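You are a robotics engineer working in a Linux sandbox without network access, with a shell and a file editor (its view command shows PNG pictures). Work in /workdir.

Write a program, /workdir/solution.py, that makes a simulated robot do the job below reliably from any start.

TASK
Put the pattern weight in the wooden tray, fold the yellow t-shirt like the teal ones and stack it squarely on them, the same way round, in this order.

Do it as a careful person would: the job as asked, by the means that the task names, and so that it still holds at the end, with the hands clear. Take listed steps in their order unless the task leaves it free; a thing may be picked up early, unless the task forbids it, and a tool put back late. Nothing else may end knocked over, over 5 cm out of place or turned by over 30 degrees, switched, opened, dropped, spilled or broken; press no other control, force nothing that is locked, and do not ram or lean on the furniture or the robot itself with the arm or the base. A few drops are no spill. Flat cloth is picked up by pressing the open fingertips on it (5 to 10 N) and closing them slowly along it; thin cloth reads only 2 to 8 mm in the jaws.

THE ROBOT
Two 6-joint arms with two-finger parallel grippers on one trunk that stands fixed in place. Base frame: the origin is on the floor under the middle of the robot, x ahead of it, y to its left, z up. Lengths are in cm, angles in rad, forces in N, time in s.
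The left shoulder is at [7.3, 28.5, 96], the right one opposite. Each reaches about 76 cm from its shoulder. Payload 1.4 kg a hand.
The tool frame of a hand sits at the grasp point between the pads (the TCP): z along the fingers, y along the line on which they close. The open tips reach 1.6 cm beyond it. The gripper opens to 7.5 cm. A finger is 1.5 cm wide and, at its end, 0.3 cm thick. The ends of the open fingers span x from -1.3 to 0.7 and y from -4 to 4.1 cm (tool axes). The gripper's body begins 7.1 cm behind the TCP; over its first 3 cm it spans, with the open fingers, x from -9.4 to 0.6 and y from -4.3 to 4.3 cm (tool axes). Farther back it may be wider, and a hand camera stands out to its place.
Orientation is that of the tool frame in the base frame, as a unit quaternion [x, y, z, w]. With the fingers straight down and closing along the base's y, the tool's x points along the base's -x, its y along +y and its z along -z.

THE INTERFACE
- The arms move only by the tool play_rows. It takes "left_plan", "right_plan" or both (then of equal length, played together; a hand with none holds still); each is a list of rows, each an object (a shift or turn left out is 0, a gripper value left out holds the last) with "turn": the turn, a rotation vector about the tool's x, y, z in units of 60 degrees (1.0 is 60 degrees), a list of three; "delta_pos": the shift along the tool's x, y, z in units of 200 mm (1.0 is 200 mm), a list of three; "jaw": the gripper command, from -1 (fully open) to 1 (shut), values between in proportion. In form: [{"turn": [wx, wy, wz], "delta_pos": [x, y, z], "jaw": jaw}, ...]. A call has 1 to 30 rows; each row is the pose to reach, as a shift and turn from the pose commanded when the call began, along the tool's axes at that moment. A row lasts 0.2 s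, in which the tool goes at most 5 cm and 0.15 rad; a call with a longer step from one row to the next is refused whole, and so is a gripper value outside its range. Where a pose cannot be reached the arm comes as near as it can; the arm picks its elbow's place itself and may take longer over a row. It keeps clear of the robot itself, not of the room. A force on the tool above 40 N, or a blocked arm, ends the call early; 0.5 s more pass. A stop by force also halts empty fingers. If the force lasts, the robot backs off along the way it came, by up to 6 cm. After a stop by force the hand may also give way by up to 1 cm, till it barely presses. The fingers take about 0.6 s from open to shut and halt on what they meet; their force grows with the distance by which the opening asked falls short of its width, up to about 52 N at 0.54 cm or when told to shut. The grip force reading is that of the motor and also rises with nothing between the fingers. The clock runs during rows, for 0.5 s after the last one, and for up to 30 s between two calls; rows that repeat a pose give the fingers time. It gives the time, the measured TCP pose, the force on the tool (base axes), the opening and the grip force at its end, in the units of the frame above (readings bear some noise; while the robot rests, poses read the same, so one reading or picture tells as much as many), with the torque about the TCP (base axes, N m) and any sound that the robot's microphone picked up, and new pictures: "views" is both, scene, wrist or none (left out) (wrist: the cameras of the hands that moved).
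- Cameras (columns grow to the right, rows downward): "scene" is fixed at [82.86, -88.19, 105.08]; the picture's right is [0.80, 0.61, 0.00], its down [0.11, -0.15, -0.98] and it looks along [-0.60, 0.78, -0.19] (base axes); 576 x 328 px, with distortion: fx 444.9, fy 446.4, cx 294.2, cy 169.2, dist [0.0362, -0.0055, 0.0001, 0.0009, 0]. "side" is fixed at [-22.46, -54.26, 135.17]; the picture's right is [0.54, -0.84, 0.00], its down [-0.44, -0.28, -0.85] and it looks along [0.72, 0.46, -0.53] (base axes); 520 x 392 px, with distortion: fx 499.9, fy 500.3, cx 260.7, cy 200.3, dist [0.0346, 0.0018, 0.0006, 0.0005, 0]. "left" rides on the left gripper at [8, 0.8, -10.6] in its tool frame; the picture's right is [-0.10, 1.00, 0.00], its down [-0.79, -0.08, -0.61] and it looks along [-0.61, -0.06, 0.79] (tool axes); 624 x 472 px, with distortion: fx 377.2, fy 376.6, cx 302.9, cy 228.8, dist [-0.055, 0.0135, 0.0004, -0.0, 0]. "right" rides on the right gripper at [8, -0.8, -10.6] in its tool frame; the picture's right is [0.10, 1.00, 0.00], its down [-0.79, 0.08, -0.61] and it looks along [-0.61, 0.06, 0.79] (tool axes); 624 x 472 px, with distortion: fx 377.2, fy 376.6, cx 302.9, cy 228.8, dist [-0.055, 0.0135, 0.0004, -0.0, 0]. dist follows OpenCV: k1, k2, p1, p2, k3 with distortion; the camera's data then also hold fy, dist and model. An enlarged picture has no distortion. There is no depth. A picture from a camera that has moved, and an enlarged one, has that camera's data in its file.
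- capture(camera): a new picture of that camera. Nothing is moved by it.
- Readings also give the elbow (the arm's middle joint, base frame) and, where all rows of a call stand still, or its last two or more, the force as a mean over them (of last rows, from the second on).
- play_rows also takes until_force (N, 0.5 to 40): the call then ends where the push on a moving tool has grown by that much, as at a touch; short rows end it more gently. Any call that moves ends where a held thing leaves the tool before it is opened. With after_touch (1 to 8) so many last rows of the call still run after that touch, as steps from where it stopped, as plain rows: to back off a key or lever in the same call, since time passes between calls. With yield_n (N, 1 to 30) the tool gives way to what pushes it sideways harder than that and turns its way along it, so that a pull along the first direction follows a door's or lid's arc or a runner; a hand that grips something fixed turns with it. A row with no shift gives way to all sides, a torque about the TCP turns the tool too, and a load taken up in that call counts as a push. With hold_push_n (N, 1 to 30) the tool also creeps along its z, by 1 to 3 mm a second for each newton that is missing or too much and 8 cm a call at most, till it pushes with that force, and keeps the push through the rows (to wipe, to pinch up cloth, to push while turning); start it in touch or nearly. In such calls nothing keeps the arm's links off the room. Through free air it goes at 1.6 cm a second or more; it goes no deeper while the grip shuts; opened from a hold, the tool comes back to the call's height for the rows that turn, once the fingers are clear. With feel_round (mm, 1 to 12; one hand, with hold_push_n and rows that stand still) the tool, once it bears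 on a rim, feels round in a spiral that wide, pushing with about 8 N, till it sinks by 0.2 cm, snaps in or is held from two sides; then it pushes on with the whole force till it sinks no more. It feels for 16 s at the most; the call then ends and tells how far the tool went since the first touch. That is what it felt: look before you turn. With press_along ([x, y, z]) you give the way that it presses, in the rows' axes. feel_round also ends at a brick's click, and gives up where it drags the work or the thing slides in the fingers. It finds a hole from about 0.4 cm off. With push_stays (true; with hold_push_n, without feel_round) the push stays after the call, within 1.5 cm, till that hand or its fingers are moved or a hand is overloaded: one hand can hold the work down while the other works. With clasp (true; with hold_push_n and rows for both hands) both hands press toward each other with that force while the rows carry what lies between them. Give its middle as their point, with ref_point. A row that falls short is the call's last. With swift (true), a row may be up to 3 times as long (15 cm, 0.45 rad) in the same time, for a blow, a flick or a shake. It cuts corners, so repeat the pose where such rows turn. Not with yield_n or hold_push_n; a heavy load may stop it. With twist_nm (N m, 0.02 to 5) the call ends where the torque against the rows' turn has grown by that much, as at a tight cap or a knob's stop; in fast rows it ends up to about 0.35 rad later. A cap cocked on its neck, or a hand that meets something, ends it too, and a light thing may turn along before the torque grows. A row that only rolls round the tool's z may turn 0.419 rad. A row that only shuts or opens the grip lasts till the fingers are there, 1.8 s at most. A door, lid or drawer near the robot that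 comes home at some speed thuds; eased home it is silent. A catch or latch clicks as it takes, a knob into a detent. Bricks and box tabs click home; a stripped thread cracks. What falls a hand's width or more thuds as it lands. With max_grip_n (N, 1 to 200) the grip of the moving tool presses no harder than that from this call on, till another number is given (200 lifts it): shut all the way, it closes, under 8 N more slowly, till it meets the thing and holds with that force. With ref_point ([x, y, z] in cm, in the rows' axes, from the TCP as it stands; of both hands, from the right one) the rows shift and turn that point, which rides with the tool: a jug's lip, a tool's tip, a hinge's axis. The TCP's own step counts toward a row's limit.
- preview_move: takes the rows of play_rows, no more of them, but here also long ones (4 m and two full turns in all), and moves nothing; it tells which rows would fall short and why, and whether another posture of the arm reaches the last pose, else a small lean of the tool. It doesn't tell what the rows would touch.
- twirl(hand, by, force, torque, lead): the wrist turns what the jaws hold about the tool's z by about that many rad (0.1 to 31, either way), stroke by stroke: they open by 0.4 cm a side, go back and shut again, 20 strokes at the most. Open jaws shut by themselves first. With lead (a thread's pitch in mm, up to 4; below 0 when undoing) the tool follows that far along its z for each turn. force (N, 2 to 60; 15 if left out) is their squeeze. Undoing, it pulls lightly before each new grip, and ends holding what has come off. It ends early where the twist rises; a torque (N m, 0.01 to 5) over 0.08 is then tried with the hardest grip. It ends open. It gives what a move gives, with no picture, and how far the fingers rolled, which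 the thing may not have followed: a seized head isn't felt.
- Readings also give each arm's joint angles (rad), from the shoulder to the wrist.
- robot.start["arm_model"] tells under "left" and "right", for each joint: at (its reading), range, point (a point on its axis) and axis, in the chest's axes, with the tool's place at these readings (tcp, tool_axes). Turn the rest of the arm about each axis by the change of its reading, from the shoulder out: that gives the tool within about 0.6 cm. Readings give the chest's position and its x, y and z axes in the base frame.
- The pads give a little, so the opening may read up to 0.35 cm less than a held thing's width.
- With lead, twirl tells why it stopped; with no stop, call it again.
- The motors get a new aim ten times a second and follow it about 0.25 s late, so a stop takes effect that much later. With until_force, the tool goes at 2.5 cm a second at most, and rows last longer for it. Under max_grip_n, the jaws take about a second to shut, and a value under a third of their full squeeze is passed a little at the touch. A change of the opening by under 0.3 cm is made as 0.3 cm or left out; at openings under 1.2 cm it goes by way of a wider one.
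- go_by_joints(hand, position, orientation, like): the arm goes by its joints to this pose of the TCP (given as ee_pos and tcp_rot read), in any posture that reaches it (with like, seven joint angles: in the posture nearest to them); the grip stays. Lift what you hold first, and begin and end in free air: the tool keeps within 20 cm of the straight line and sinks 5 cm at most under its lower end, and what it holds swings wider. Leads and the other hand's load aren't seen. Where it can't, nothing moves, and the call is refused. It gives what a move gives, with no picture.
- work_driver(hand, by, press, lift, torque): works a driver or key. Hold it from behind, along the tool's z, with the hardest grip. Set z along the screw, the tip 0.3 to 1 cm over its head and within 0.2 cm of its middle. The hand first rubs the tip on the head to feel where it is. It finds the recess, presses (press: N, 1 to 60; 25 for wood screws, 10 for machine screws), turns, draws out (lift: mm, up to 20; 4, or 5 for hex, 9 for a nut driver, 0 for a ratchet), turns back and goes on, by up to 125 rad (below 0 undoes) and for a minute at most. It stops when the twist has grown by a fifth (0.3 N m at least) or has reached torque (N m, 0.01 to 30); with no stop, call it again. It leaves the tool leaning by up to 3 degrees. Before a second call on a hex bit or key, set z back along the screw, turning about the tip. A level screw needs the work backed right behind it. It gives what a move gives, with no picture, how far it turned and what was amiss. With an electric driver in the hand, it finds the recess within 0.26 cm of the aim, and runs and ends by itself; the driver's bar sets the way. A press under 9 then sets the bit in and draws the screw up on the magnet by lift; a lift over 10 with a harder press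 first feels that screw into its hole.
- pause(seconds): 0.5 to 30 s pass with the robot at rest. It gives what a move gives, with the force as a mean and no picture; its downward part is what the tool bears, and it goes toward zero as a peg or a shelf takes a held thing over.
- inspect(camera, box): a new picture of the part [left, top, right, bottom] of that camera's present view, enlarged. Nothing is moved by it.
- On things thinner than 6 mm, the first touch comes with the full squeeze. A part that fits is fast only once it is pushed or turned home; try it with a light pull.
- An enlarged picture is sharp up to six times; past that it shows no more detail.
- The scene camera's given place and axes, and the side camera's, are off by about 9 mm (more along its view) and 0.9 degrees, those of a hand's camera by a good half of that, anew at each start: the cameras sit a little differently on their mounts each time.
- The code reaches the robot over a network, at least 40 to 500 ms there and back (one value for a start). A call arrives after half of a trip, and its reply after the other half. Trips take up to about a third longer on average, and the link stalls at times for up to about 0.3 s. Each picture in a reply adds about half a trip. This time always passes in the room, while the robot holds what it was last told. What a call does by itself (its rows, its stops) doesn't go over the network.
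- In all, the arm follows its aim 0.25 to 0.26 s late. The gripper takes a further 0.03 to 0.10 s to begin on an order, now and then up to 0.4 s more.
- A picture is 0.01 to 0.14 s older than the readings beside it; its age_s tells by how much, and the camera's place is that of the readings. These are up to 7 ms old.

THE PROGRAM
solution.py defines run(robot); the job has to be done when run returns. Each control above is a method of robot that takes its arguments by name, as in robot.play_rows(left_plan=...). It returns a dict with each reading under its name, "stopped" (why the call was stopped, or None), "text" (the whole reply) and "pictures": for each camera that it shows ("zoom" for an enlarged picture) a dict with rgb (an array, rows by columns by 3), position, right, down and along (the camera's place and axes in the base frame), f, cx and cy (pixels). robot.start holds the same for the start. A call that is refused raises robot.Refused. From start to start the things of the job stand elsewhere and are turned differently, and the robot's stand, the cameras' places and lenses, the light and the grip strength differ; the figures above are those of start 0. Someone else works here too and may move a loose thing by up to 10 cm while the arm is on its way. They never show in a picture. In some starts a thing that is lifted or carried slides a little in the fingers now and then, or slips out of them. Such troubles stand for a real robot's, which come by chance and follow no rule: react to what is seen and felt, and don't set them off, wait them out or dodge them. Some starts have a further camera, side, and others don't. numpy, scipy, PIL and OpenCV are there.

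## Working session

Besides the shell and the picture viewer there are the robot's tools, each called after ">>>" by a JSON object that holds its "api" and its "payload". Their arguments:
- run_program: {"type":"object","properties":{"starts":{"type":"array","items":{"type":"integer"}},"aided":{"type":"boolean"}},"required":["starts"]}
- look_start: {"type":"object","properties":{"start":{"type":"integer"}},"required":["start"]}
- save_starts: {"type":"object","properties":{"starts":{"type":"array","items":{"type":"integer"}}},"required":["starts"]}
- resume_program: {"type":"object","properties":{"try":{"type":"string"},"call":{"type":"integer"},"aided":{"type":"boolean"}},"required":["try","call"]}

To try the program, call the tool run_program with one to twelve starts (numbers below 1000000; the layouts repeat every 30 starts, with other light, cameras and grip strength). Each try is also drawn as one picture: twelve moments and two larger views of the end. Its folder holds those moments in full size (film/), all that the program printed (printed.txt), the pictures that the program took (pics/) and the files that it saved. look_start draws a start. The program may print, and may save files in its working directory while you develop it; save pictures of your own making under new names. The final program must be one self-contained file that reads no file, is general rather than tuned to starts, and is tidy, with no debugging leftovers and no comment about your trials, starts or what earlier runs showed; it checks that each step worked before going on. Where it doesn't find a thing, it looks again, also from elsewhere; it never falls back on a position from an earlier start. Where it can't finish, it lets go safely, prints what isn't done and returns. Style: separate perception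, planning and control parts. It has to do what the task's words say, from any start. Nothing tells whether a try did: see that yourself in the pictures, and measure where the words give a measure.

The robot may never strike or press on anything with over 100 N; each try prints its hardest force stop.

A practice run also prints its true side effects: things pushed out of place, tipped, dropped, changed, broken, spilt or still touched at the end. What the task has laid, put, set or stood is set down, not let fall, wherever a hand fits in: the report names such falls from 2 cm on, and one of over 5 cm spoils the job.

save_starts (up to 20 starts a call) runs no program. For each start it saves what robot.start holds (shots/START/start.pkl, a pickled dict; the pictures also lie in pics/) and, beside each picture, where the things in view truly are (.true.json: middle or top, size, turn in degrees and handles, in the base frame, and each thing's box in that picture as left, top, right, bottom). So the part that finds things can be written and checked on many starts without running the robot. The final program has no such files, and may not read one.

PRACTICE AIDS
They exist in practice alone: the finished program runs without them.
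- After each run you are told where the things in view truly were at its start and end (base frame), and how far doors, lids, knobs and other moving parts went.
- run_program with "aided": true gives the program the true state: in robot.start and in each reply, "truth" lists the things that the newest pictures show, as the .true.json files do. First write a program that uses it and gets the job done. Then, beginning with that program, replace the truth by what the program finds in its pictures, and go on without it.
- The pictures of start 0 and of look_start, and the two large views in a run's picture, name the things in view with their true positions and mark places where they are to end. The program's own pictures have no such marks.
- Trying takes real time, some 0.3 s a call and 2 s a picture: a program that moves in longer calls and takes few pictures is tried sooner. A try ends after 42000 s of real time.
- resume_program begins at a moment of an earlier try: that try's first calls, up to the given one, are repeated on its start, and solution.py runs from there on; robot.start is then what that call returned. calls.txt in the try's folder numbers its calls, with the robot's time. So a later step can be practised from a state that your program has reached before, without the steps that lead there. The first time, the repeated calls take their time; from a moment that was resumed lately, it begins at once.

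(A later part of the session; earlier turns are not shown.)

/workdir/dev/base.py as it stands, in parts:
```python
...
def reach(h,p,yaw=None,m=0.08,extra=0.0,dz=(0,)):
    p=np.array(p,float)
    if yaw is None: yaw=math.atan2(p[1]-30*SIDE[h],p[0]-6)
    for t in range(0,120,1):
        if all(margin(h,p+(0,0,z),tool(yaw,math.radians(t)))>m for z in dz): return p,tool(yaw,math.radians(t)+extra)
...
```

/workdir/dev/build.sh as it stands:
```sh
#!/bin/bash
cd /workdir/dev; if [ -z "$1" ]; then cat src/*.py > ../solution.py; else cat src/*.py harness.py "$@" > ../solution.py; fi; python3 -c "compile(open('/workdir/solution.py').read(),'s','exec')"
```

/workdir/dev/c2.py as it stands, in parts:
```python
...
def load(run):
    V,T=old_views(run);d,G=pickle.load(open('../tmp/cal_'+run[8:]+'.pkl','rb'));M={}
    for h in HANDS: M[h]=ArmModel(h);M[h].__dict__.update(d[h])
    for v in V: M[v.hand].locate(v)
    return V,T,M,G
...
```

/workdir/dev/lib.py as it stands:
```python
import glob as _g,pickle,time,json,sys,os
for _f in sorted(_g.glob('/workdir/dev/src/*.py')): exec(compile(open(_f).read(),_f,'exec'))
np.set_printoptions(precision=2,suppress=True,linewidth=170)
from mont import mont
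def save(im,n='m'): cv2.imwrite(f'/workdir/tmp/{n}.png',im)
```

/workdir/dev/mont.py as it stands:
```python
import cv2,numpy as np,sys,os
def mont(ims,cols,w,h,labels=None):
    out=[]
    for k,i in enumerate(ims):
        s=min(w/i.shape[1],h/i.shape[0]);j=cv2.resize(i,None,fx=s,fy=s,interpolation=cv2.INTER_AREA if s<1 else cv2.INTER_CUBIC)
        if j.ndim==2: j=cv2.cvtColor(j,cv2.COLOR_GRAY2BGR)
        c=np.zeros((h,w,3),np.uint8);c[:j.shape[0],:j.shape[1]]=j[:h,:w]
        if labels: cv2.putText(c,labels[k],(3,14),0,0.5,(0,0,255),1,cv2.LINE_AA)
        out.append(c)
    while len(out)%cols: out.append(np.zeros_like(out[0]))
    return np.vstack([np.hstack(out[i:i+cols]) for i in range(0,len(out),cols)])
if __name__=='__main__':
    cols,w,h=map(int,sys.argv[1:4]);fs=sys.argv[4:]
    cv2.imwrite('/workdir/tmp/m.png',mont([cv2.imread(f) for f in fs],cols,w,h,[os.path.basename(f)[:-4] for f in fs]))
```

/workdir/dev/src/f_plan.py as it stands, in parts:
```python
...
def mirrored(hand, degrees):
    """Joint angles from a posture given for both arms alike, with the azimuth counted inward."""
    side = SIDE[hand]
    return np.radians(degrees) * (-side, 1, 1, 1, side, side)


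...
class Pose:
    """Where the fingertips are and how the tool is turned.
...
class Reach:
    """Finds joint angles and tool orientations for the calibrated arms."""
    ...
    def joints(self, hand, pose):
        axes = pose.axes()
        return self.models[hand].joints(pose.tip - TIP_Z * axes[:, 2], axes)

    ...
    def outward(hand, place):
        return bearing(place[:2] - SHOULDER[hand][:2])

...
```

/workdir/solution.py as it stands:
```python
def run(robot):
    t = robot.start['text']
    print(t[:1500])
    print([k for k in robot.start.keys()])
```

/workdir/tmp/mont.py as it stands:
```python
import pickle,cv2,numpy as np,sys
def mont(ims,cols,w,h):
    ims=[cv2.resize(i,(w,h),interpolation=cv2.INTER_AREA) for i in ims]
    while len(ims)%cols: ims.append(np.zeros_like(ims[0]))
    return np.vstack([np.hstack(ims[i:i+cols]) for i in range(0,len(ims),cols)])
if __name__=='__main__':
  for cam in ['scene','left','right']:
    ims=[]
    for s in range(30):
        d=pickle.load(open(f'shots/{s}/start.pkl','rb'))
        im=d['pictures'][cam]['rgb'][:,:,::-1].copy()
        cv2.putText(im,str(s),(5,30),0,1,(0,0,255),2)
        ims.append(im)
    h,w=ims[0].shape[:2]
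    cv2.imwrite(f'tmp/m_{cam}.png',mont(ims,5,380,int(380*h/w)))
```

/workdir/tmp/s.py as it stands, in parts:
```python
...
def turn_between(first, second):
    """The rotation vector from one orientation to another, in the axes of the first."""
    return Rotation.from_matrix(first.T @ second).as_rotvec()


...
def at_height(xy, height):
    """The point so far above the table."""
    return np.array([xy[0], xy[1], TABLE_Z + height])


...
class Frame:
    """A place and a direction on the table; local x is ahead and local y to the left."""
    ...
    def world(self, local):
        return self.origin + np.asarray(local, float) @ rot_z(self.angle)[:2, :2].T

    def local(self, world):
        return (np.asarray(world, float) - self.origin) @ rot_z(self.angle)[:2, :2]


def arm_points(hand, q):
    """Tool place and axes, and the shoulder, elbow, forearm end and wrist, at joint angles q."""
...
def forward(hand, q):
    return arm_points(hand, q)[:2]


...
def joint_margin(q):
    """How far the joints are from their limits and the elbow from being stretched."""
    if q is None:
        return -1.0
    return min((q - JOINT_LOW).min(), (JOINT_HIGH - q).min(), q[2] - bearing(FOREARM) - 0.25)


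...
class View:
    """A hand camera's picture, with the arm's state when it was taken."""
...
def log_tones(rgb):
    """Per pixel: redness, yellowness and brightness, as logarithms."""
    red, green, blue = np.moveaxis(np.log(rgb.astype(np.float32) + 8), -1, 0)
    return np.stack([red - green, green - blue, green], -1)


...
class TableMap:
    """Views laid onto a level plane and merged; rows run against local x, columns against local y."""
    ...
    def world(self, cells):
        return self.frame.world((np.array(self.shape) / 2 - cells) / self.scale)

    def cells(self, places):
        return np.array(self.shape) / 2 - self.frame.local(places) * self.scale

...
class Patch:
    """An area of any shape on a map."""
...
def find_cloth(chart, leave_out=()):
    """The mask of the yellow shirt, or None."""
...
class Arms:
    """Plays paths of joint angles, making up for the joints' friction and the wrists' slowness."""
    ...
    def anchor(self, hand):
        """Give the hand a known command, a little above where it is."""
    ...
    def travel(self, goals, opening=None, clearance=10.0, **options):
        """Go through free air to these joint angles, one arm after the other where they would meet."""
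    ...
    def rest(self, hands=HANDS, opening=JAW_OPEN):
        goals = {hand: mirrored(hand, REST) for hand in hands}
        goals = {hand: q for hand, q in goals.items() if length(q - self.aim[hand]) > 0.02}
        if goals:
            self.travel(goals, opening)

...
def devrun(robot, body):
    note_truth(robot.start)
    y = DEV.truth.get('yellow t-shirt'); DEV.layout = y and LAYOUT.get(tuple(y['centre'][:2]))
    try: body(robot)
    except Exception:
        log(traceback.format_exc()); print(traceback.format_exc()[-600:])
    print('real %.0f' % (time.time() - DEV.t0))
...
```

View /workdir/tmp/m.png

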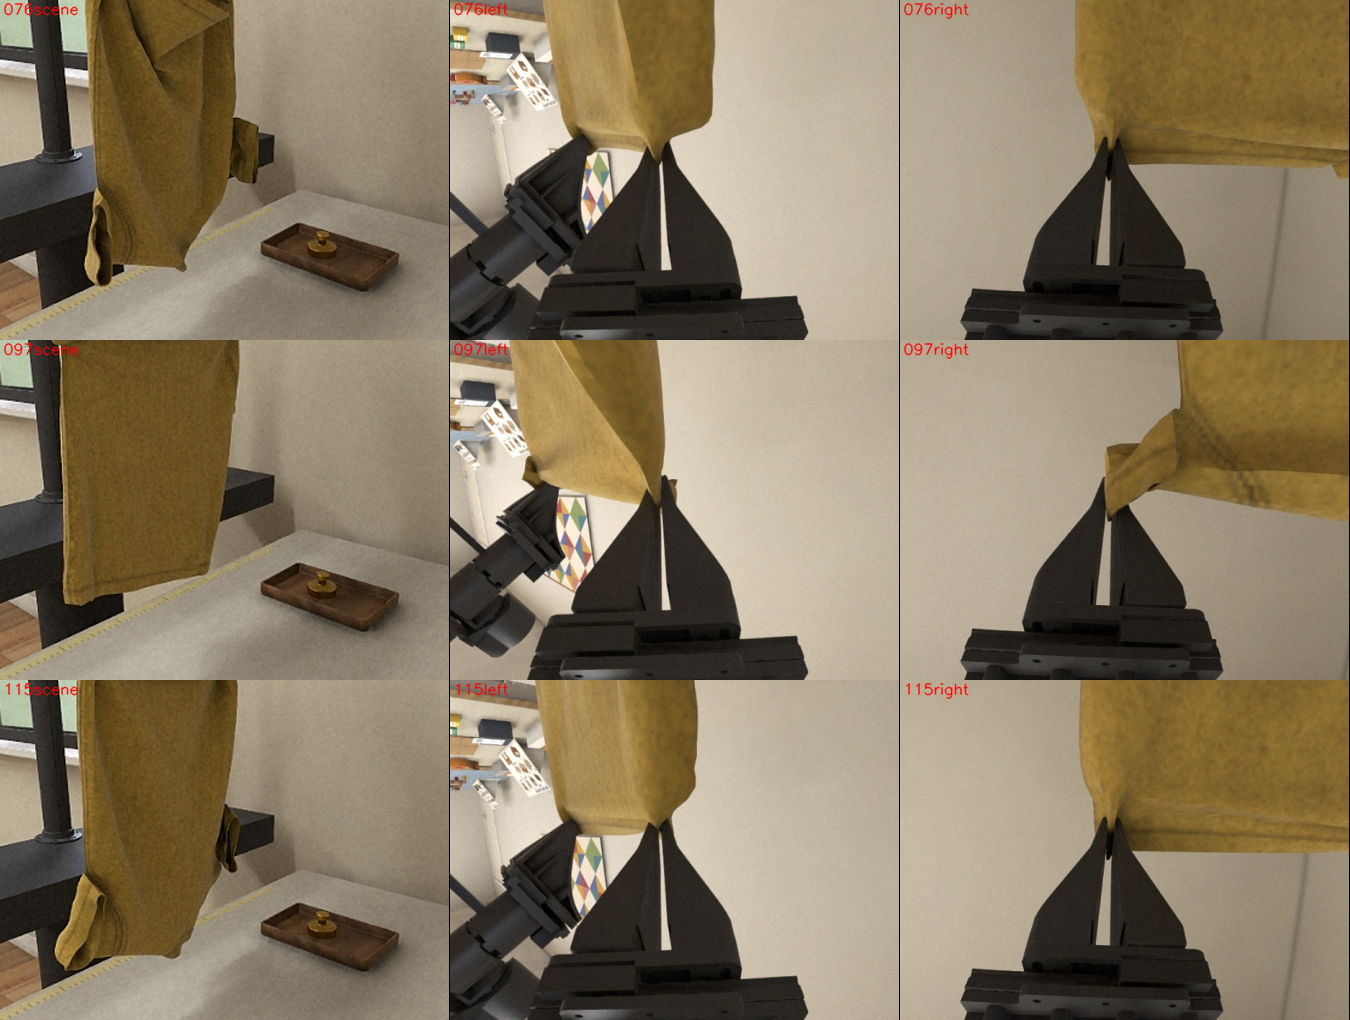

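```bash
cd /workdir/dev; python3 - <<'E'
import json,glob,numpy as np,math
rows=[]
for s in range(30):
    T={}
    for f in glob.glob(f'../shots/{s}/*.true.json')+glob.glob(f'../shots/{s}/pics/*.true.json'):
        d=json.load(open(f)); d=d if isinstance(d,list) else d.get('things',d.get('truth'))
        for t in d:
            if 'centre' in t:
                T[t['name']+('0' if 'teal' in t['name'] and t['centre'][2]<76 else '')]=t
    p=T.get('folded teal t-shirt');tr=T.get('wooden tray');w=T.get('pattern weight');y=T.get('yellow t-shirt')
    if p:
        c=np.array(p['centre'][:2]);a=math.radians(p['yaw']+90);u=np.array([math.cos(a),math.sin(a)]);b=np.array([6,-30])
        print(s,'pile',c,'dir %d'%(p['yaw']+90),'az %d'%math.degrees(math.atan2(*(c-b)[::-1])),'r near %.0f mid %.0f far %.0f'%tuple(np.linalg.norm(c+k*u-b) for k in(-9,0,9)),'rL %.0f'%np.linalg.norm(c-(6,30)),'tray',tr and tr['centre'][:2],'w',w and w['centre'][:2],'y',y and y['centre'][:2])
    else: print(s,'-',tr and tr['centre'][:2])
E
```

```text
0 pile [ 55.7 -61.7] dir -26 az -32 r near 50 mid 59 far 68 rL 104 tray [50.0, 12.5] w [53.4, -35.1] y [52.6, -12.9]
1 - [45.0, 17.5]
2 pile [ 41.6 -48.9] dir 19 az -27 r near 35 mid 40 far 47 rL 87 tray [45.0, 17.5] w [36.9, -20.4] y [53.7, -11.4]
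3 pile [ 42.9 -51.4] dir 34 az -30 r near 40 mid 43 far 47 rL 89 tray [45.0, 17.5] w [44.4, -28.2] y [51.2, -7.0]
4 - [15.9, 47.7]
5 pile [ 53.6 -52.8] dir 28 az -25 r near 48 mid 53 far 59 rL 96 tray [55.0, 22.5] w [50.4, -22.7] y [57.3, -4.3]
6 pile [ 51.3 -36.9] dir -36 az -8 r near 38 mid 46 far 54 rL 81 tray [50.0, 32.5] w [48.9, -9.1] y [55.1, 7.0]
7 pile [ 37.3 -49. ] dir 37 az -31 r near 34 mid 37 far 41 rL 85 tray [35.0, 27.5] w [27.9, -25.6] y [35.6, -0.3]
8 pile [ 55.9 -57.2] dir -6 az -28 r near 49 mid 57 far 65 rL 100 tray [45.0, 12.5] w [53.2, -32.5] y [41.2, -18.2]
9 pile [ 40.6 -59.6] dir 26 az -40 r near 43 mid 46 far 50 rL 96 tray [35.0, 17.5] w [27.4, -25.1] y [35.4, -7.8]
10 pile [ 37.8 -44.9] dir 17 az -25 r near 29 mid 35 far 42 rL 81 tray [35.0, 27.5] w [37.5, -26.8] y [40.2, -7.5]
11 pile [ 49.6 -43.9] dir -1 az -17 r near 37 mid 46 far 54 rL 86 tray [50.0, 22.5] w [48.1, -22.6] y [46.4, -7.7]
12 pile [ 51.2 -44. ] dir 37 az -17 r near 43 mid 47 far 53 rL 87 tray [45.0, 17.5] w [34.6, -21.9] y [52.1, -7.2]
13 pile [ 54.1 -44. ] dir 25 az -16 r near 44 mid 50 far 57 rL 88 tray [55.0, 17.5] w [39.6, -22.0] y [56.8, -6.1]
14 pile [ 49. -45.] dir 29 az -19 r near 40 mid 46 far 52 rL 86 tray [50.0, 22.5] w [52.7, -23.7] y [49.8, -4.9]
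15 pile [ 46.2 -53.2] dir 30 az -29 r near 43 mid 46 far 52 rL 92 tray [45.0, 22.5] w [37.9, -25.5] y [41.9, -11.3]
16 - [50.0, 27.5]
17 pile [ 27.6 -53.8] dir -6 az -47 r near 26 mid 32 far 39 rL 87 tray [65.4, 1.8] w [33.3, -19.8] y [47.7, -18.1]
18 - [50.0, 12.5]
19 pile [ 49.5 -50.2] dir 5 az -24 r near 40 mid 48 far 56 rL 91 tray [40.0, 22.5] w [58.0, -25.7] y [45.9, -5.0]
20 pile [ 42.  -55.5] dir -11 az -35 r near 36 mid 44 far 52 rL 93 tray [35.0, 17.5] w [38.7, -33.4] y [39.4, -9.4]
21 pile [ 47.7 -47.8] dir -7 az -23 r near 37 mid 45 far 54 rL 88 tray [45.0, 27.5] w [31.0, -17.0] y [48.7, 0.9]
22 pile [ 48.8 -56.2] dir 39 az -31 r near 48 mid 50 far 54 rL 96 tray [45.0, 17.5] w [57.6, -27.9] y [49.3, -9.4]
23 - [15.9, 47.7]
24 pile [ 45.9 -51.3] dir 23 az -28 r near 40 mid 45 far 51 rL 91 tray [40.0, 22.5] w [42.3, -24.1] y [43.2, -4.5]
25 - [45.0, 22.5]
26 pile [ 54.3 -52.5] dir 12 az -24 r near 46 mid 53 far 61 rL 96 tray [50.0, 22.5] w [37.7, -26.0] y [51.4, -0.3]
27 pile [ 56.9 -31.7] dir -25 az -1 r near 43 mid 51 far 59 rL 80 tray [55.0, 37.5] w [41.7, -13.5] y [59.3, 6.5]
28 pile [ 47.8 -57.6] dir 12 az -33 r near 44 mid 50 far 57 rL 97 tray [50.0, 12.5] w [56.6, -38.8] y [56.9, -11.8]
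29 pile [ 43.7 -55.6] dir 12 az -34 r near 40 mid 46 far 52 rL 94 tray [50.0, 17.5] w [54.9, -30.9] y [60.3, -8.5]
```

```bash
cd /workdir/dev; cat > x3.py <<'E'
def body(robot):
    arms = Arms(robot)
    for h in HANDS: arms.anchor(h)
    arms.rest(); arms.travel({'left': mirrored('left', (-10, -40, 100, 80, 0, 0))})
    h = 'right'; place, axes = arms.sent[h]; out = []
    for y, tilt, yo, z in itertools.product((-50, -30, -15, 0, 15), (-0.3, 0, 0.3, 0.7, 1.2), (0, 1.3, -1.3), (0, 6, 14, 30, 42)):
        if yo and tilt > 0.1: continue
        poses = []
        for x in np.arange(44, 14.5, -1.0):
            tip = at_height((x, y), z); p = Pose(tip, Reach.outward(h, tip) + yo, tilt)
            q = arms.reach.joints(h, p)
            if joint_margin(q) > 0.02: poses.append((x, q))
            elif poses: break
        if not poses: continue
        plan = [{'delta_pos': ((forward(h, q)[0] - place) @ axes / 20).tolist(), 'turn': (turn_between(axes, forward(h, q)[1]) / (math.pi / 3)).tolist()} for x, q in poses]
        try: t = robot.preview_move(right_plan=plan)['text']
        except Exception as e: t = 'EXC ' + str(e)
        out.append(((y, tilt, yo, z), poses, t))
    pickle.dump(out, open('probe.pkl', 'wb')); print(len(out)); print(out[0][2][:600]); print(out[60][2][:600])
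def run(robot): devrun(robot, body)
E
./build.sh x3.py
```

```text
(no output)
```

>>> {"api": "run_program", "payload": {"starts": [9]}}

```text
start 9: the program ran to its end; ended at 18 s after 153 calls; force stops 0; side effects: none; picture: runs/011_start9/film.png
truly, at the start (base frame, cm): pattern weight middle [27.4, -25.1, 75.8], turned -168.0 degrees; wooden tray top [35.0, 17.5, 74.5], turned 90.0 degrees; yellow t-shirt middle [35.4, -7.8, 76.4], its own corners (two of the hem, then the upper outer ends) [[33.6, -5.6, 74.2], [29.3, -1.2, 74.3], [31.4, -0.3, 74.4], [41.1, -12.2, 74.1]], the middle of its top edge [35.8, 4.2, 74.2], 26% lying open; wooden tray middle [35.0, 17.5, 75.1], turned -90.0 degrees; folded teal t-shirt middle [40.6, -59.6, 77.0], turned -64.0 degrees; folded teal t-shirt middle [40.8, -58.7, 75.0], turned -67.0 degrees
truly, at the end (base frame, cm): pattern weight middle [27.4, -25.1, 75.8], turned -168.0 degrees; wooden tray top [35.0, 17.5, 74.5], turned 90.0 degrees; yellow t-shirt middle [35.4, -7.8, 76.4], its own corners (two of the hem, then the upper outer ends) [[33.6, -5.6, 74.2], [29.3, -1.2, 74.3], [31.4, -0.3, 74.4], [41.1, -12.2, 74.1]], the middle of its top edge [35.8, 4.2, 74.2], 26% lying open; folded teal t-shirt middle [40.6, -59.6, 77.0], turned -64.0 degrees; folded teal t-shirt middle [40.8, -58.7, 75.0], turned -67.0 degrees
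149
every row is in reach
right hand would fall short: row 18, 19, 20, 21, 22, 23 (row 18: the arm would meet the robot's body; short by 1.1 cm and 0.0 rad; no clear posture reaches the last pose from here; it does with the tool turned by [-0.07, 0.192, -0.175] rad about the base axes)
real 24
```

```bash
cd /workdir/dev; cat > p1.py <<'E'
from lib import *
import re
out=pickle.load(open('../runs/011_start9/probe.pkl','rb'))
for key,poses,t in out:
    m=re.search(r'fall short: row (\d+)',t)
    if not m: 
        if key[2]==0 and key[3]<10: print(key,'ok to',poses[-1][0])
        continue
    i=int(m.group(1))-1;x,q=poses[i];p,A,pts=arm_points('right',q)
    why=re.search(r'\(row \d+: ([^;]*); short by ([\d.]+)',t)
    print(key,x,why.group(1)[14:],why.group(2),'cam',(p+A@(8,-.8,-10.6)).round(0),'wrist',pts[3].round(0),'fe',pts[2].round(0),'elb',pts[1].round(0))
E
python3 p1.py | cut -c1-170
```

```text
(-50, -0.3, 0, 0) ok to 15.0
(-50, -0.3, 0, 6) ok to 15.0
(-50, 0, 0, 0) ok to 15.0
(-50, 0, 0, 6) ok to 15.0
(-50, 0.3, 0, 0) 27.0 meet the robot's body 0.8 cam [ 18. -43.  83.] wrist [ 26. -49.  93.] fe [ 25. -48. 100.] elb [ 14. -38. 121.]
(-50, 0.3, 0, 6) ok to 15.0
(-50, 0.7, 0, 0) 29.0 meet the robot's body 1.3 cam [ 18. -41.  78.] wrist [ 23. -45.  91.] fe [ 19. -41.  96.] elb [ 14. -37. 121.]
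(-50, 0.7, 0, 6) 30.0 meet the robot's body 0.6 cam [ 19. -42.  84.] wrist [ 24. -45.  97.] fe [ 20. -42. 102.] elb [  8. -32. 122.]
(-50, 0.7, 0, 14) 17.0 meet the robot's body 0.6 cam [ 10. -38.  92.] wrist [ 13. -43. 105.] fe [ 11. -38. 110.] elb [ -1. -17. 116.]
(-50, 1.2, 0, 6) ok to 37.0
(-30, -0.3, 0, 0) 15.0 meet the robot's body 0.6 cam [ 11. -31.  88.] wrist [ 25. -30.  90.] fe [ 27. -30.  97.] elb [ 17. -30. 121.]
(-30, -0.3, 0, 6) 18.0 meet the robot's body 0.6 cam [ 14. -31.  94.] wrist [ 28. -30.  96.] fe [ 30. -30. 103.] elb [ 13. -30. 122.]
(-30, -0.3, 0, 14) 16.0 meet the robot's body 0.9 cam [ 12. -31. 102.] wrist [ 26. -30. 104.] fe [ 28. -30. 111.] elb [  5. -30. 122.]
(-30, -0.3, 1.3, 0) 21.0 meet the robot's body 1.1 cam [ 21. -34.  88.] wrist [ 24. -21.  90.] fe [ 25. -20.  97.] elb [ 16. -25. 121.]
(-30, -0.3, 1.3, 6) 21.0 meet the robot's body 0.7 cam [ 21. -34.  94.] wrist [ 24. -21.  96.] fe [ 25. -20. 103.] elb [ 10. -28. 122.]
(-30, -0.3, 1.3, 14) 17.0 meet the robot's body 0.6 cam [ 17. -34. 102.] wrist [ 20. -21. 104.] fe [ 21. -20. 111.] elb [  2. -33. 121.]
(-30, -0.3, -1.3, 0) 21.0 meet the robot's body 1.1 cam [ 19. -26.  88.] wrist [ 24. -39.  90.] fe [ 25. -40.  97.] elb [ 16. -35. 121.]
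(-30, -0.3, -1.3, 6) 21.0 meet the robot's body 0.7 cam [ 19. -26.  94.] wrist [ 24. -39.  96.] fe [ 25. -40. 103.] elb [ 10. -32. 122.]
(-30, -0.3, -1.3, 14) 17.0 meet the robot's body 0.5 cam [ 15. -26. 102.] wrist [ 20. -39. 104.] fe [ 21. -40. 111.] elb [  2. -27. 121.]
(-30, 0, 0, 0) 20.0 meet the robot's body 0.7 cam [ 12. -31.  86.] wrist [ 24. -30.  92.] fe [ 24. -30. 100.] elb [ 13. -30. 122.]
(-30, 0, 0, 6) 22.0 meet the robot's body 0.7 cam [ 14. -31.  92.] wrist [ 26. -30.  98.] fe [ 26. -30. 106.] elb [  8. -30. 122.]
(-30, 0, 0, 14) 21.0 meet the robot's body 0.6 cam [ 13. -31. 100.] wrist [ 25. -30. 106.] fe [ 25. -30. 114.] elb [  1. -30. 122.]
(-30, 0, 1.3, 0) 22.0 meet the robot's body 0.8 cam [ 21. -38.  86.] wrist [ 23. -26.  92.] fe [ 23. -26. 100.] elb [ 12. -29. 122.]
(-30, 0, 1.3, 6) 21.0 meet the robot's body 1.1 cam [ 20. -38.  92.] wrist [ 22. -26.  98.] fe [ 22. -26. 106.] elb [  4. -31. 122.]
(-30, 0, 1.3, 14) 18.0 meet the robot's body 1.1 cam [ 17. -38. 100.] wrist [ 19. -26. 106.] fe [ 19. -26. 114.] elb [ -4. -33. 119.]
(-30, 0, -1.3, 0) 22.0 meet the robot's body 0.7 cam [ 19. -23.  86.] wrist [ 23. -34.  92.] fe [ 23. -34. 100.] elb [ 12. -31. 122.]
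(-30, 0, -1.3, 6) 21.0 meet the robot's body 1.1 cam [ 18. -23.  92.] wrist [ 22. -34.  98.] fe [ 22. -34. 106.] elb [  4. -29. 122.]
(-30, 0, -1.3, 14) 18.0 meet the robot's body 1.0 cam [ 15. -23. 100.] wrist [ 19. -34. 106.] fe [ 19. -34. 114.] elb [ -4. -27. 119.]
(-30, 0.3, 0, 0) 29.0 meet the robot's body 1.3 cam [ 18. -31.  83.] wrist [ 28. -30.  93.] fe [ 26. -30. 100.] elb [ 13. -30. 122.]
(-30, 0.3, 0, 6) 23.0 meet the robot's body 1.1 cam [ 12. -31.  89.] wrist [ 22. -30.  99.] fe [ 20. -30. 106.] elb [ -0. -30. 121.]
(-30, 0.3, 0, 14) 25.0 meet the robot's body 1.0 cam [ 14. -31.  97.] wrist [ 24. -30. 107.] fe [ 22. -30. 114.] elb [ -3. -30. 120.]
(-30, 0.7, 0, 0) 32.0 meet the robot's body 1.0 cam [ 18. -31.  78.] wrist [ 24. -30.  91.] fe [ 19. -30.  96.] elb [ 15. -30. 121.]
(-30, 0.7, 0, 6) 32.0 meet the robot's body 1.2 cam [ 18. -31.  84.] wrist [ 24. -30.  97.] fe [ 19. -30. 102.] elb [  3. -30. 122.]
(-30, 0.7, 0, 14) 28.0 meet the robot's body 1.1 cam [ 14. -31.  92.] wrist [ 20. -30. 105.] fe [ 15. -30. 110.] elb [-10. -30. 115.]
(-30, 1.2, 0, 6) ok to 43.0
(-30, 1.2, 0, 30) 27.0 meet the robot's body 1.1 cam [ 13. -31. 101.] wrist [ 12. -30. 115.] fe [  5. -30. 117.] elb [-17. -30. 105.]
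(-15, -0.3, 0, 0) 19.0 meet the robot's body 1.1 cam [ 17. -19.  88.] wrist [25. -8. 90.] fe [27. -6. 97.] elb [ 17. -17. 118.]
(-15, -0.3, 0, 6) 19.0 meet the robot's body 1.0 cam [ 17. -19.  94.] wrist [25. -8. 96.] fe [ 27.  -6. 103.] elb [ 14. -20. 120.]
(-15, -0.3, 1.3, 0) 25.0 meet the robot's body 1.3 cam [ 27. -18.  88.] wrist [21. -6. 90.] fe [22. -5. 97.] elb [ 15. -17. 119.]
(-15, -0.3, 1.3, 6) 26.0 meet the robot's body 0.4 cam [ 28. -18.  94.] wrist [23. -6. 96.] fe [ 23.  -5. 103.] elb [ 13. -20. 121.]
(-15, -0.3, -1.3, 0) 17.0 meet the robot's body 0.6 cam [ 13. -14.  88.] wrist [ 26. -18.  90.] fe [ 27. -18.  97.] elb [ 17. -23. 120.]
(-15, -0.3, -1.3, 6) 18.0 meet the robot's body 0.8 cam [ 14. -14.  94.] wrist [ 27. -19.  96.] fe [ 28. -18. 103.] elb [ 13. -26. 122.]
(-15, 0, 0, 0) 21.0 meet the robot's body 0.4 cam [ 16. -21.  86.] wrist [ 24. -12.  92.] fe [ 24. -12. 100.] elb [ 14. -22. 121.]
(-15, 0, 0, 6) 20.0 meet the robot's body 0.9 cam [ 15. -21.  92.] wrist [ 23. -12.  98.] fe [ 23. -12. 106.] elb [ 10. -26. 122.]
(-15, 0, 1.3, 0) 25.0 meet the robot's body 0.8 cam [ 29. -22.  86.] wrist [ 23. -11.  92.] fe [ 23. -11. 100.] elb [ 14. -21. 121.]
(-15, 0, 1.3, 6) 23.0 meet the robot's body 1.2 cam [ 27. -22.  92.] wrist [ 21. -11.  98.] fe [ 21. -11. 106.] elb [  9. -26. 122.]
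(-15, 0, -1.3, 0) 19.0 meet the robot's body 0.7 cam [ 11. -12.  86.] wrist [ 23. -17.  92.] fe [ 23. -17. 100.] elb [ 13. -25. 121.]
(-15, 0, -1.3, 6) 19.0 meet the robot's body 0.6 cam [ 11. -12.  92.] wrist [ 23. -17.  98.] fe [ 23. -17. 106.] elb [  8. -28. 122.]
(-15, 0.3, 0, 0) 27.0 meet the robot's body 0.9 cam [ 18. -22.  83.] wrist [ 26. -16.  93.] fe [ 24. -17. 100.] elb [ 14. -25. 121.]
(-15, 0.3, 0, 6) 21.0 meet the robot's body 1.2 cam [ 14. -24.  89.] wrist [ 20. -16.  99.] fe [ 19. -17. 106.] elb [  5. -31. 122.]
(-15, 0.3, 0, 14) 18.0 meet the robot's body 1.2 cam [ 12. -24.  97.] wrist [ 17. -16. 107.] fe [ 16. -18. 114.] elb [  1. -37. 120.]
(-15, 0.7, 0, 0) 30.0 meet the robot's body 0.6 cam [ 19. -23.  78.] wrist [ 23. -19.  91.] fe [ 19. -22.  96.] elb [ 15. -25. 121.]
(-15, 0.7, 0, 6) 30.0 meet the robot's body 0.7 cam [ 19. -23.  84.] wrist [ 23. -19.  97.] fe [ 19. -22. 102.] elb [  6. -30. 122.]
(-15, 0.7, 0, 14) 23.0 meet the robot's body 0.8 cam [ 13. -25.  92.] wrist [ 17. -21. 105.] fe [ 13. -24. 110.] elb [ -5. -40. 116.]
(-15, 1.2, 0, 6) ok to 39.0
(-15, 1.2, 0, 30) 21.0 meet the robot's body 1.2 cam [ 11. -26. 101.] wrist [ 10. -26. 115.] fe [  5. -31. 117.] elb [-10. -46. 105.]
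(0, -0.3, 0, 0) 21.0 meet the robot's body 0.4 cam [20. -4. 88.] wrist [25.  9. 90.] fe [26. 11. 97.] elb [ 17.  -9. 111.]
(0, -0.3, 0, 6) 20.0 meet the robot's body 1.1 cam [19. -4. 94.] wrist [24.  9. 96.] fe [ 25.  11. 103.] elb [ 15. -10. 113.]
(0, -0.3, 1.3, 0) 27.0 meet the robot's body 1.3 cam [30. -3. 88.] wrist [21.  7. 90.] fe [21.  8. 97.] elb [ 14. -10. 113.]
(0, -0.3, 1.3, 6) 28.0 meet the robot's body 0.4 cam [31. -3. 94.] wrist [22.  8. 96.] fe [ 22.   9. 103.] elb [ 14. -12. 116.]
(0, -0.3, -1.3, 0) 15.0 meet the robot's body 0.6 cam [11. -1. 88.] wrist [25. -0. 90.] fe [25.  1. 97.] elb [ 16. -14. 116.]
(0, -0.3, -1.3, 6) 17.0 meet the robot's body 0.5 cam [13. -0. 94.] wrist [27. -1. 96.] fe [ 27.   0. 103.] elb [ 15. -17. 118.]
(0, 0, 0, 0) 22.0 meet the robot's body 0.4 cam [19. -7. 86.] wrist [24.  4. 92.] fe [ 24.   4. 100.] elb [ 15. -13. 116.]
(0, 0, 0, 6) 21.0 meet the robot's body 0.8 cam [18. -8. 92.] wrist [23.  4. 98.] fe [ 23.   4. 106.] elb [ 13. -16. 118.]
(0, 0, 1.3, 0) 26.0 meet the robot's body 1.1 cam [32. -6. 86.] wrist [23.  3. 92.] fe [ 23.   3. 100.] elb [ 15. -13. 116.]
(0, 0, 1.3, 6) 24.0 meet the robot's body 1.0 cam [30. -5. 92.] wrist [21.  3. 98.] fe [ 21.   3. 106.] elb [ 12. -16. 119.]
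(0, 0, -1.3, 0) 17.0 meet the robot's body 0.6 cam [ 9. -0. 86.] wrist [21. -0. 92.] fe [ 21.  -0. 100.] elb [ 14. -16. 118.]
(0, 0, -1.3, 6) 17.0 meet the robot's body 0.6 cam [ 9. -0. 92.] wrist [21. -0. 98.] fe [ 21.  -0. 106.] elb [ 12. -19. 120.]
(0, 0.3, 0, 0) 23.0 meet the robot's body 0.4 cam [ 18. -10.  83.] wrist [22. -1. 93.] fe [ 21.  -3. 100.] elb [ 13. -17. 119.]
(0, 0.3, 0, 6) 22.0 meet the robot's body 0.8 cam [ 17. -10.  89.] wrist [21. -1. 99.] fe [ 20.  -3. 106.] elb [ 11. -21. 121.]
(0, 0.7, 0, 0) 25.0 meet the robot's body 0.7 cam [ 18. -12.  78.] wrist [21. -7. 91.] fe [ 18. -11.  96.] elb [ 13. -19. 120.]
(0, 0.7, 0, 6) 25.0 meet the robot's body 0.7 cam [ 18. -12.  84.] wrist [21. -7. 97.] fe [ 18. -11. 102.] elb [  9. -25. 122.]
(0, 1.2, 0, 0) ok to 37.0
(0, 1.2, 0, 6) ok to 27.0
(0, 1.2, 0, 14) 26.0 meet the robot's body 0.4 cam [ 19. -12.  85.] wrist [ 17. -13.  99.] fe [ 14. -19. 101.] elb [  6. -30. 122.]
(15, -0.3, 1.3, 0) 24.0 meet the robot's body 16.8 cam [28. 13. 88.] wrist [16. 21. 90.] fe [17. 22. 97.] elb [ 12.  -3. 101.]
(15, -0.3, 1.3, 6) 23.0 meet the robot's body 9.1 cam [27. 13. 94.] wrist [15. 21. 96.] fe [ 15.  22. 103.] elb [ 11.  -3. 104.]
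(15, -0.3, -1.3, 0) 15.0 meet the robot's body 0.8 cam [11. 14. 88.] wrist [25. 16. 90.] fe [25. 17. 97.] elb [ 16.  -5. 106.]
(15, -0.3, -1.3, 6) 16.0 meet the robot's body 1.3 cam [12. 14. 94.] wrist [26. 15. 96.] fe [ 26.  16. 103.] elb [ 16.  -6. 108.]
(15, 0, 0, 0) 22.0 meet the robot's body 0.5 cam [20.  7. 86.] wrist [23. 19. 92.] fe [ 23.  19. 100.] elb [ 15.  -4. 104.]
(15, 0, 0, 6) 21.0 meet the robot's body 1.0 cam [19.  7. 92.] wrist [22. 19. 98.] fe [ 22.  19. 106.] elb [ 14.  -5. 106.]
(15, 0, 1.3, 0) 27.0 meet the robot's body 0.6 cam [34. 10. 86.] wrist [24. 18. 92.] fe [ 24.  18. 100.] elb [ 15.  -5. 106.]
(15, 0, 1.3, 6) 24.0 meet the robot's body 0.9 cam [31. 11. 92.] wrist [21. 18. 98.] fe [ 21.  18. 106.] elb [ 13.  -6. 109.]
(15, 0, -1.3, 0) 16.0 meet the robot's body 1.2 cam [ 8. 14. 86.] wrist [20. 15. 92.] fe [ 20.  15. 100.] elb [ 13.  -7. 110.]
(15, 0, -1.3, 6) 16.0 meet the robot's body 1.3 cam [ 8. 14. 92.] wrist [20. 15. 98.] fe [ 20.  15. 106.] elb [ 13.  -8. 112.]
(15, 0.3, 0, 0) 23.0 meet the robot's body 0.4 cam [20.  4. 83.] wrist [23. 14. 93.] fe [ 22.  12. 100.] elb [ 14.  -9. 112.]
(15, 0.3, 0, 6) 22.0 meet the robot's body 0.8 cam [19.  4. 89.] wrist [22. 14. 99.] fe [ 21.  12. 106.] elb [ 13. -10. 115.]
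(15, 0.7, 0, 0) 24.0 meet the robot's body 0.4 cam [20.  2. 78.] wrist [21.  7. 91.] fe [19.  3. 96.] elb [ 13. -12. 116.]
(15, 0.7, 0, 6) 24.0 meet the robot's body 0.4 cam [20.  2. 84.] wrist [21.  7. 97.] fe [ 19.   3. 102.] elb [ 12. -15. 118.]
(15, 1.2, 0, 0) 31.0 meet the robot's body 1.0 cam [25.  2. 71.] wrist [24.  2. 85.] fe [20. -4. 87.] elb [ 17. -10. 112.]
(15, 1.2, 0, 6) 24.0 meet the robot's body 1.2 cam [19.  1. 77.] wrist [18.  1. 91.] fe [16. -6. 93.] elb [ 13. -14. 117.]
(15, 1.2, 0, 14) 22.0 meet the robot's body 0.8 cam [18.  1. 85.] wrist [17.  0. 99.] fe [ 15.  -6. 101.] elb [  9. -21. 121.]
```

```bash
cd /workdir/runs; ls -ld --time-style=full-iso 009_start9/* 010_start7/* | cut -c30-; for s in 2 11 6 24 25; do echo == $s; grep -A3 "^PINCH" 008_start$s/log.txt | grep -v "^--" | awk 'NR%4==0' | sed 's/R[0-9]* [a-z\/]* //' | cut -c1-150; done; grep -v "chart/photo\|survey" 008_start2/log.txt | tail -22 | cut -c1-175
```

```text
352 1970-01-01 00:00:00.000000000 +0000 009_start9/calls.txt
096 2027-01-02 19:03:33.790498295 +0000 009_start9/film
733 1970-01-01 00:00:00.000000000 +0000 009_start9/film.png
400 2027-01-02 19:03:29.223060580 +0000 009_start9/printed.txt
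107 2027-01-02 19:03:01.885807966 +0000 009_start9/solution.py
293 1970-01-01 00:00:00.000000000 +0000 010_start7/calls.txt
096 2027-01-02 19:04:19.842500237 +0000 010_start7/film
580 1970-01-01 00:00:00.000000000 +0000 010_start7/film.png
490 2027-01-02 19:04:15.254798394 +0000 010_start7/printed.txt
107 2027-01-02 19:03:48.000609610 +0000 010_start7/solution.py
== 2
37 t111 +6.4 |l [51.4 -3.1  0.1] e[ 0.6 -0.8  1.1] F[0 1 4] w0.35 |r [ 62.9 -18.   -0.2] e[-0.   0.4  0.8] F[-7 -1  4] w0.35 
52 t153 +1.8 |l [58.5 -9.1  0.2] e[ 0.1 -1.1  1.2] F[ 2 -1  2] w0.31 |r [ 54.  -26.3  -0.4] e[0.1 0.2 0.6] F[-2  0  6] w0.31 
67 t196 +2.7 |l [54.5  0.6 -0.2] e[ 0.5 -0.6  0.8] F[-4  2  3] w0.23 |r [ 55.4 -20.9  -0.5] e[ 0.1 -0.2  0.6] F[-4 -1  4] w0.35 
85 t246 +6.4 |l [57.1 -8.7 -0. ] e[ 0.1 -0.5  1. ] F[-5  4  3] w0.31 |r [ 54.1 -29.1  -0.4] e[ 0.1 -0.1  0.7] F[-2  0  6] w0.39 
== 11
55 t135 +5.9 |l [45.6  2.7  0. ] e[ 0.3 -0.4  1. ] F[-4  2  6] w0.35 |r [ 53.3 -15.1  -0.2] e[-0.1  0.4  0.9] F[-8 -2  6] w0.49 
72 t176 +2.2 |l [56.9 -4.   0.4] e[ 0.  -0.6  1.4] F[-3  2  3] w2.46 |r [ 55.2 -20.   -0.3] e[0.1 0.3 0.7] F[-5 -2  5] w2.46 
89 t216 +1.6 |l [49.  11.2 -0.2] e[ 0.1 -0.1  0.8] F[-6  2  4] w0.24 |r [59.1 -6.8 -0.1] e[0.4 0.2 0.9] F[-2  0  4] w0.19 
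107 t257 +1.9 |l [52.2  3.4  0.1] e[ 0.3 -0.5  1.1] F[ 1 -2  7] w0.19 |r [ 58.8 -16.8  -0.3] e[0.2 0.1 0.8] F[2 1 6] w0.11 
== 6
36 t100 +2.0 |l [51.4 16.7  0.1] e[ 0.1 -0.4  1.2] F[-8  1  5] w0.30 |r [63.9  1.6  0.6] e[0.3 0.8 1.6] F[-6 -3  4] w0.27 
54 t156 +6.6 |l [57.6  2.4  0.2] e[0.4 0.  1.2] F[-8  5  5] w0.42 |r [ 49.4 -15.1  -0.1] e[0.3 0.3 1. ] F[-1  0  5] w0.19 
71 t203 +2.5 |l [54.3 17.6  0.3] e[ 0.4 -0.   1.3] F[-6  1  6] w0.19 |r [56.3 -7.7  0.4] e[0.5 0.4 1.4] F[-2  0  4] w0.34 
91 t259 +2.2 |l [29.2 12.5  0.1] e[ 1.  -0.   1.1] F[-3  2 11] w0.38 |r [52.   6.   0.4] e[0.2 0.5 1.4] F[-5 -2  3] w0.23 
== 24
55 t140 +2.4 |l [38.5  5.2 -0.2] e[0.8 0.1 0.8] F[1 1 4] w0.37 |r [52.3 -7.9 -0.4] e[-0.3  0.5  0.6] F[-4 -3  4] w0.41 
71 t180 +2.3 |l [55.3 -3.4 -0. ] e[0.3 0.7 1. ] F[ 1 -1  2] w3.94 |r [ 53.3 -20.9  -0.5] e[-0.   0.   0.5] F[-5 -1  4] w3.98 
87 t220 +2.1 |l [53.5  8.4 -0.3] e[0.3 0.7 0.7] F[ 1 -1  5] w0.24 |r [ 57.1 -16.3  -0.6] e[-0.   0.5  0.4] F[-5 -1  5] w0.37 
104 t260 +2.2 |l [53.2  1.2  0. ] e[0.7 0.3 1.1] F[-3  1  3] w0.24 |r [ 55.8 -18.8  -0.6] e[0.  0.5 0.5] F[1 1 5] w0.37 
== 25
66 t170 +2.4 |l [51.7  6.7 -0.1] e[0.7 0.2 0.9] F[-2  2  2] w0.26 |r [63.  -9.  -0.1] e[-0.1  0.8  0.9] F[-4  0  4] w0.40 
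84 t215 +2.4 |l [38.4  8.9 -0.3] e[0.9 0.1 0.7] F[-1  1  5] w0.30 |r [54.5 -3.5 -0.2] e[-0.   0.4  0.9] F[-2  0  4] w0.45 
101 t258 +2.4 |l [31.1  2.3  0.1] e[1.2 0.5 1.1] F[0 1 3] w0.45 |r [51.5 -2.1 -0.2] e[-0.2  0.2  0.8] F[-3 -2  7] w0.35 
118 t301 +0.9 |l [53.  -4.8  6.2] e[1.3 0.7 7.2] F[ 2 -2  1] w4.00 |r [ 55.9 -15.1   6.9] e[0.7 0.6 7.9] F[0 0 3] w4.00 
74 t210 +4.6 R937 body/fling/follow |l [30.5 -1.5  2.4] e[-0.2 -0.8 -0.1] F[ 3 -5 -1] w0.23 |r [ 35.3 -31.1   2.3] e[-0.9  0.7 -0.2] F[ 3  2 -2] w0.35 
75 t212 +2.3 R956 body/fling/follow |l [26.  -0.6  3.1] e[-0.1 -0.1  0.1] F[ 3 -3  0] w4.02 |r [ 31.5 -33.2   3.2] e[-0.4  0.3  0.2] F[ 2 -1 -1] w3.98 
76 t214 +1.6 R966 shift/slide/follow |l [26.8 -1.2 15. ] e[ 0.7 -0.7  0. ] F[ 0 -1  0] w4.02 |r [ 33.9 -33.5  15.3] e[1.9 0.  0.3] F[1 1 0] w3.98 
77 t217 +2.5 R976 photograph/rest/travel |l [25.7 28.9 25. ] e[ 0.1 -0.1  0.3] F[ 2 -1  1] w7.49 
CHART ch04_r2 call 82
LOOK r2 (0.76, 78.3) area 888.8611111111111 score 25.229658475230206 Frame(origin=array([ 57.1, -18.6]), angle=np.float64(3.01941960595019))
PINCH {'left': (array([57. , -8.2, 74. ]), -8, 40), 'right': (array([ 54., -29.,  74.]), -8, 1)}
83 t237 +3.9 R990 pinch/go/travel |l [56.6 -8.3  7. ] e[-0.4 -0.1  0. ] F[-6  5  0] w4.02 |r [ 54.4 -29.2   6.8] e[ 0.4 -0.3 -0.2] F[-9 -1 -1] w3.98 
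84 t240 +2.5 R1001 fling/pinch/follow |l [57.  -8.5 -0.2] e[-0.1 -0.3  0.8] F[-1  0  3] w4.02 |r [ 54.1 -29.2  -0.4] e[ 0.2 -0.3  0.6] F[-3  0  7] w3.94 
85 t246 +6.4 R1077 fling/pinch/follow |l [57.1 -8.7 -0. ] e[ 0.1 -0.5  1. ] F[-5  4  3] w0.31 |r [ 54.1 -29.1  -0.4] e[ 0.1 -0.1  0.7] F[-2  0  6] w0.39 
86 t250 +3.7 R1126 body/fling/follow |l [39.9 -4.9 43.1] e[-0.2 -0.   0.1] F[-1  1 -5] w0.27 |r [ 43.  -24.6  43. ] e[-0.5 -0.  -0. ] F[ 0  0 -2] w0.35 
d 20.003306617980154 19.97621790786967
87 t251 +1.2 R1139 body/fling/follow |l [39.8 -4.1 43.3] e[-0.1 -0.7  0.3] F[ 3 -6  5] w0.27 |r [ 43.2 -25.1  42.9] e[-0.7  1.  -0.1] F[-2  4 -3] w0.35 
d 23.003306617980154 21.281930366219438
88 t252 +1.1 R1149 body/fling/follow |l [39.7 -4.4 43.1] e[-0.2 -0.3  0.1] F[-2  2 -5] w0.27 |r [ 43.1 -24.8  42.9] e[-0.6  0.7 -0.1] F[-1  1 -3] w0.35 
89 t257 +4.9 R1196 body/fling/follow |l [31.4 -6.1  1.9] e[-0.2 -0.6 -0.6] F[ 5 -5 -1] w0.27 |r [ 34.8 -26.8   2.3] e[-0.5  0.2 -0.2] F[ 4  2 -1] w0.35 
90 t259 +2.2 R1217 body/fling/follow |l [26.6 -5.2  2.7] e[-0.4  0.1 -0.3] F[ 3 -3 -1] w3.98 |r [ 31.  -28.5   3.1] e[-0.2  0.2  0.1] F[2 2 0] w3.98 
91 t261 +1.6 R1220 shift/slide/follow |l [27.6 -6.2 15.4] e[ 0.6 -0.9  0.4] F[0 1 1] w3.98 |r [ 32.7 -28.3  15.6] e[1.6 0.4 0.6] F[0 2 0] w3.98 
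92 t263 +2.8 R1222 photograph/rest/travel |l [25.7 29.  25. ] e[0.1 0.1 0.3] F[ 1 -1  2] w7.49 
CHART ch05_r3 call 97
LOOK r3 (0.78, 77.6) area 911.5555555555555 score 70.45708459868634 Frame(origin=array([ 30.1, -16.7]), angle=np.float64(0.26179938779914946))
98 t283 +3.2 R1236 body/rest/travel |r [ 23.7 -30.8  24.6] e[-0.3  0.   0.2] F[ 1 -1  2] w7.49 
```

```bash
cd /workdir/dev; cat > ld.py <<'E'
from lib import *
import glob
def rgb_of(t):
    g=t[...,2];return np.clip(np.exp(np.stack([g-t[...,1],g,g+t[...,0]],-1))*190-8,0,255).astype(np.uint8)
def poly(im,ch,P,col,closed=True,k=1): cv2.polylines(im,[np.round(ch.cells(P)[:,::-1]*k).astype(np.int32)],closed,col,1,cv2.LINE_AA)
def unslim(s,whites=None):
    v=View.__new__(View);v.__dict__.update(s);v.rgb=cv2.imdecode(s['jpg'],1)
    if s['free'] is not None: v.free=np.unpackbits(s['free'])[:v.rgb.shape[0]*v.rgb.shape[1]].reshape(v.rgb.shape[:2])>0
    if whites: v.tones=log_tones(v.rgb)-whites[v.hand]
    return v
def load_chart(f,scale=None,size=None,frame=None,height=None):
    d=pickle.load(open(f,'rb'));V=[unslim(s,d['whites']) for s in d['views']]
    size=size or np.array(d['shape'])/d['scale']
    return TableMap(V,frame or Frame(*d['frame']),size,scale or d['scale'],d['height'] if height is None else height),d['truth']
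E
cat > t5.py <<'E'
from ld import *
ims=[]
for f in ('008_start2/ch05_r3','008_start11/ch05_r3'):
    ch,T=load_chart(f'../runs/{f}.pkl');P=Patch(ch,find_cloth(ch));F,s=PATTERN.fit(P)
    ch,T=load_chart(f'../runs/{f}.pkl',14,(42,48),Frame(F.world((17,0)),F.angle))
    im=rgb_of(ch.tones);poly(im,ch,F.world(PATTERN.outline),(0,0,255))
    t=T['yellow t-shirt']
    for p in t['own_corners']+[t['neck']]:
        cv2.circle(im,np.round(ch.cells(np.array(p[:2]))[::-1]).astype(int).tolist(),4,(255,0,0),1);print(F.local(p[:2]),end=' ')
    ims.append(im);print()
save(np.hstack(ims))
E
python3 t5.py
```

```text
[  5.26 -11.67] [ 3.41 10.78] [28.39 13.2 ] [ 25.08 -18.84] [33.72  1.41] 
[  3.78 -14.52] [11.99  8.59] [28.23  9.38] [ 27.4  -19.34] [27.43  0.94] 
```

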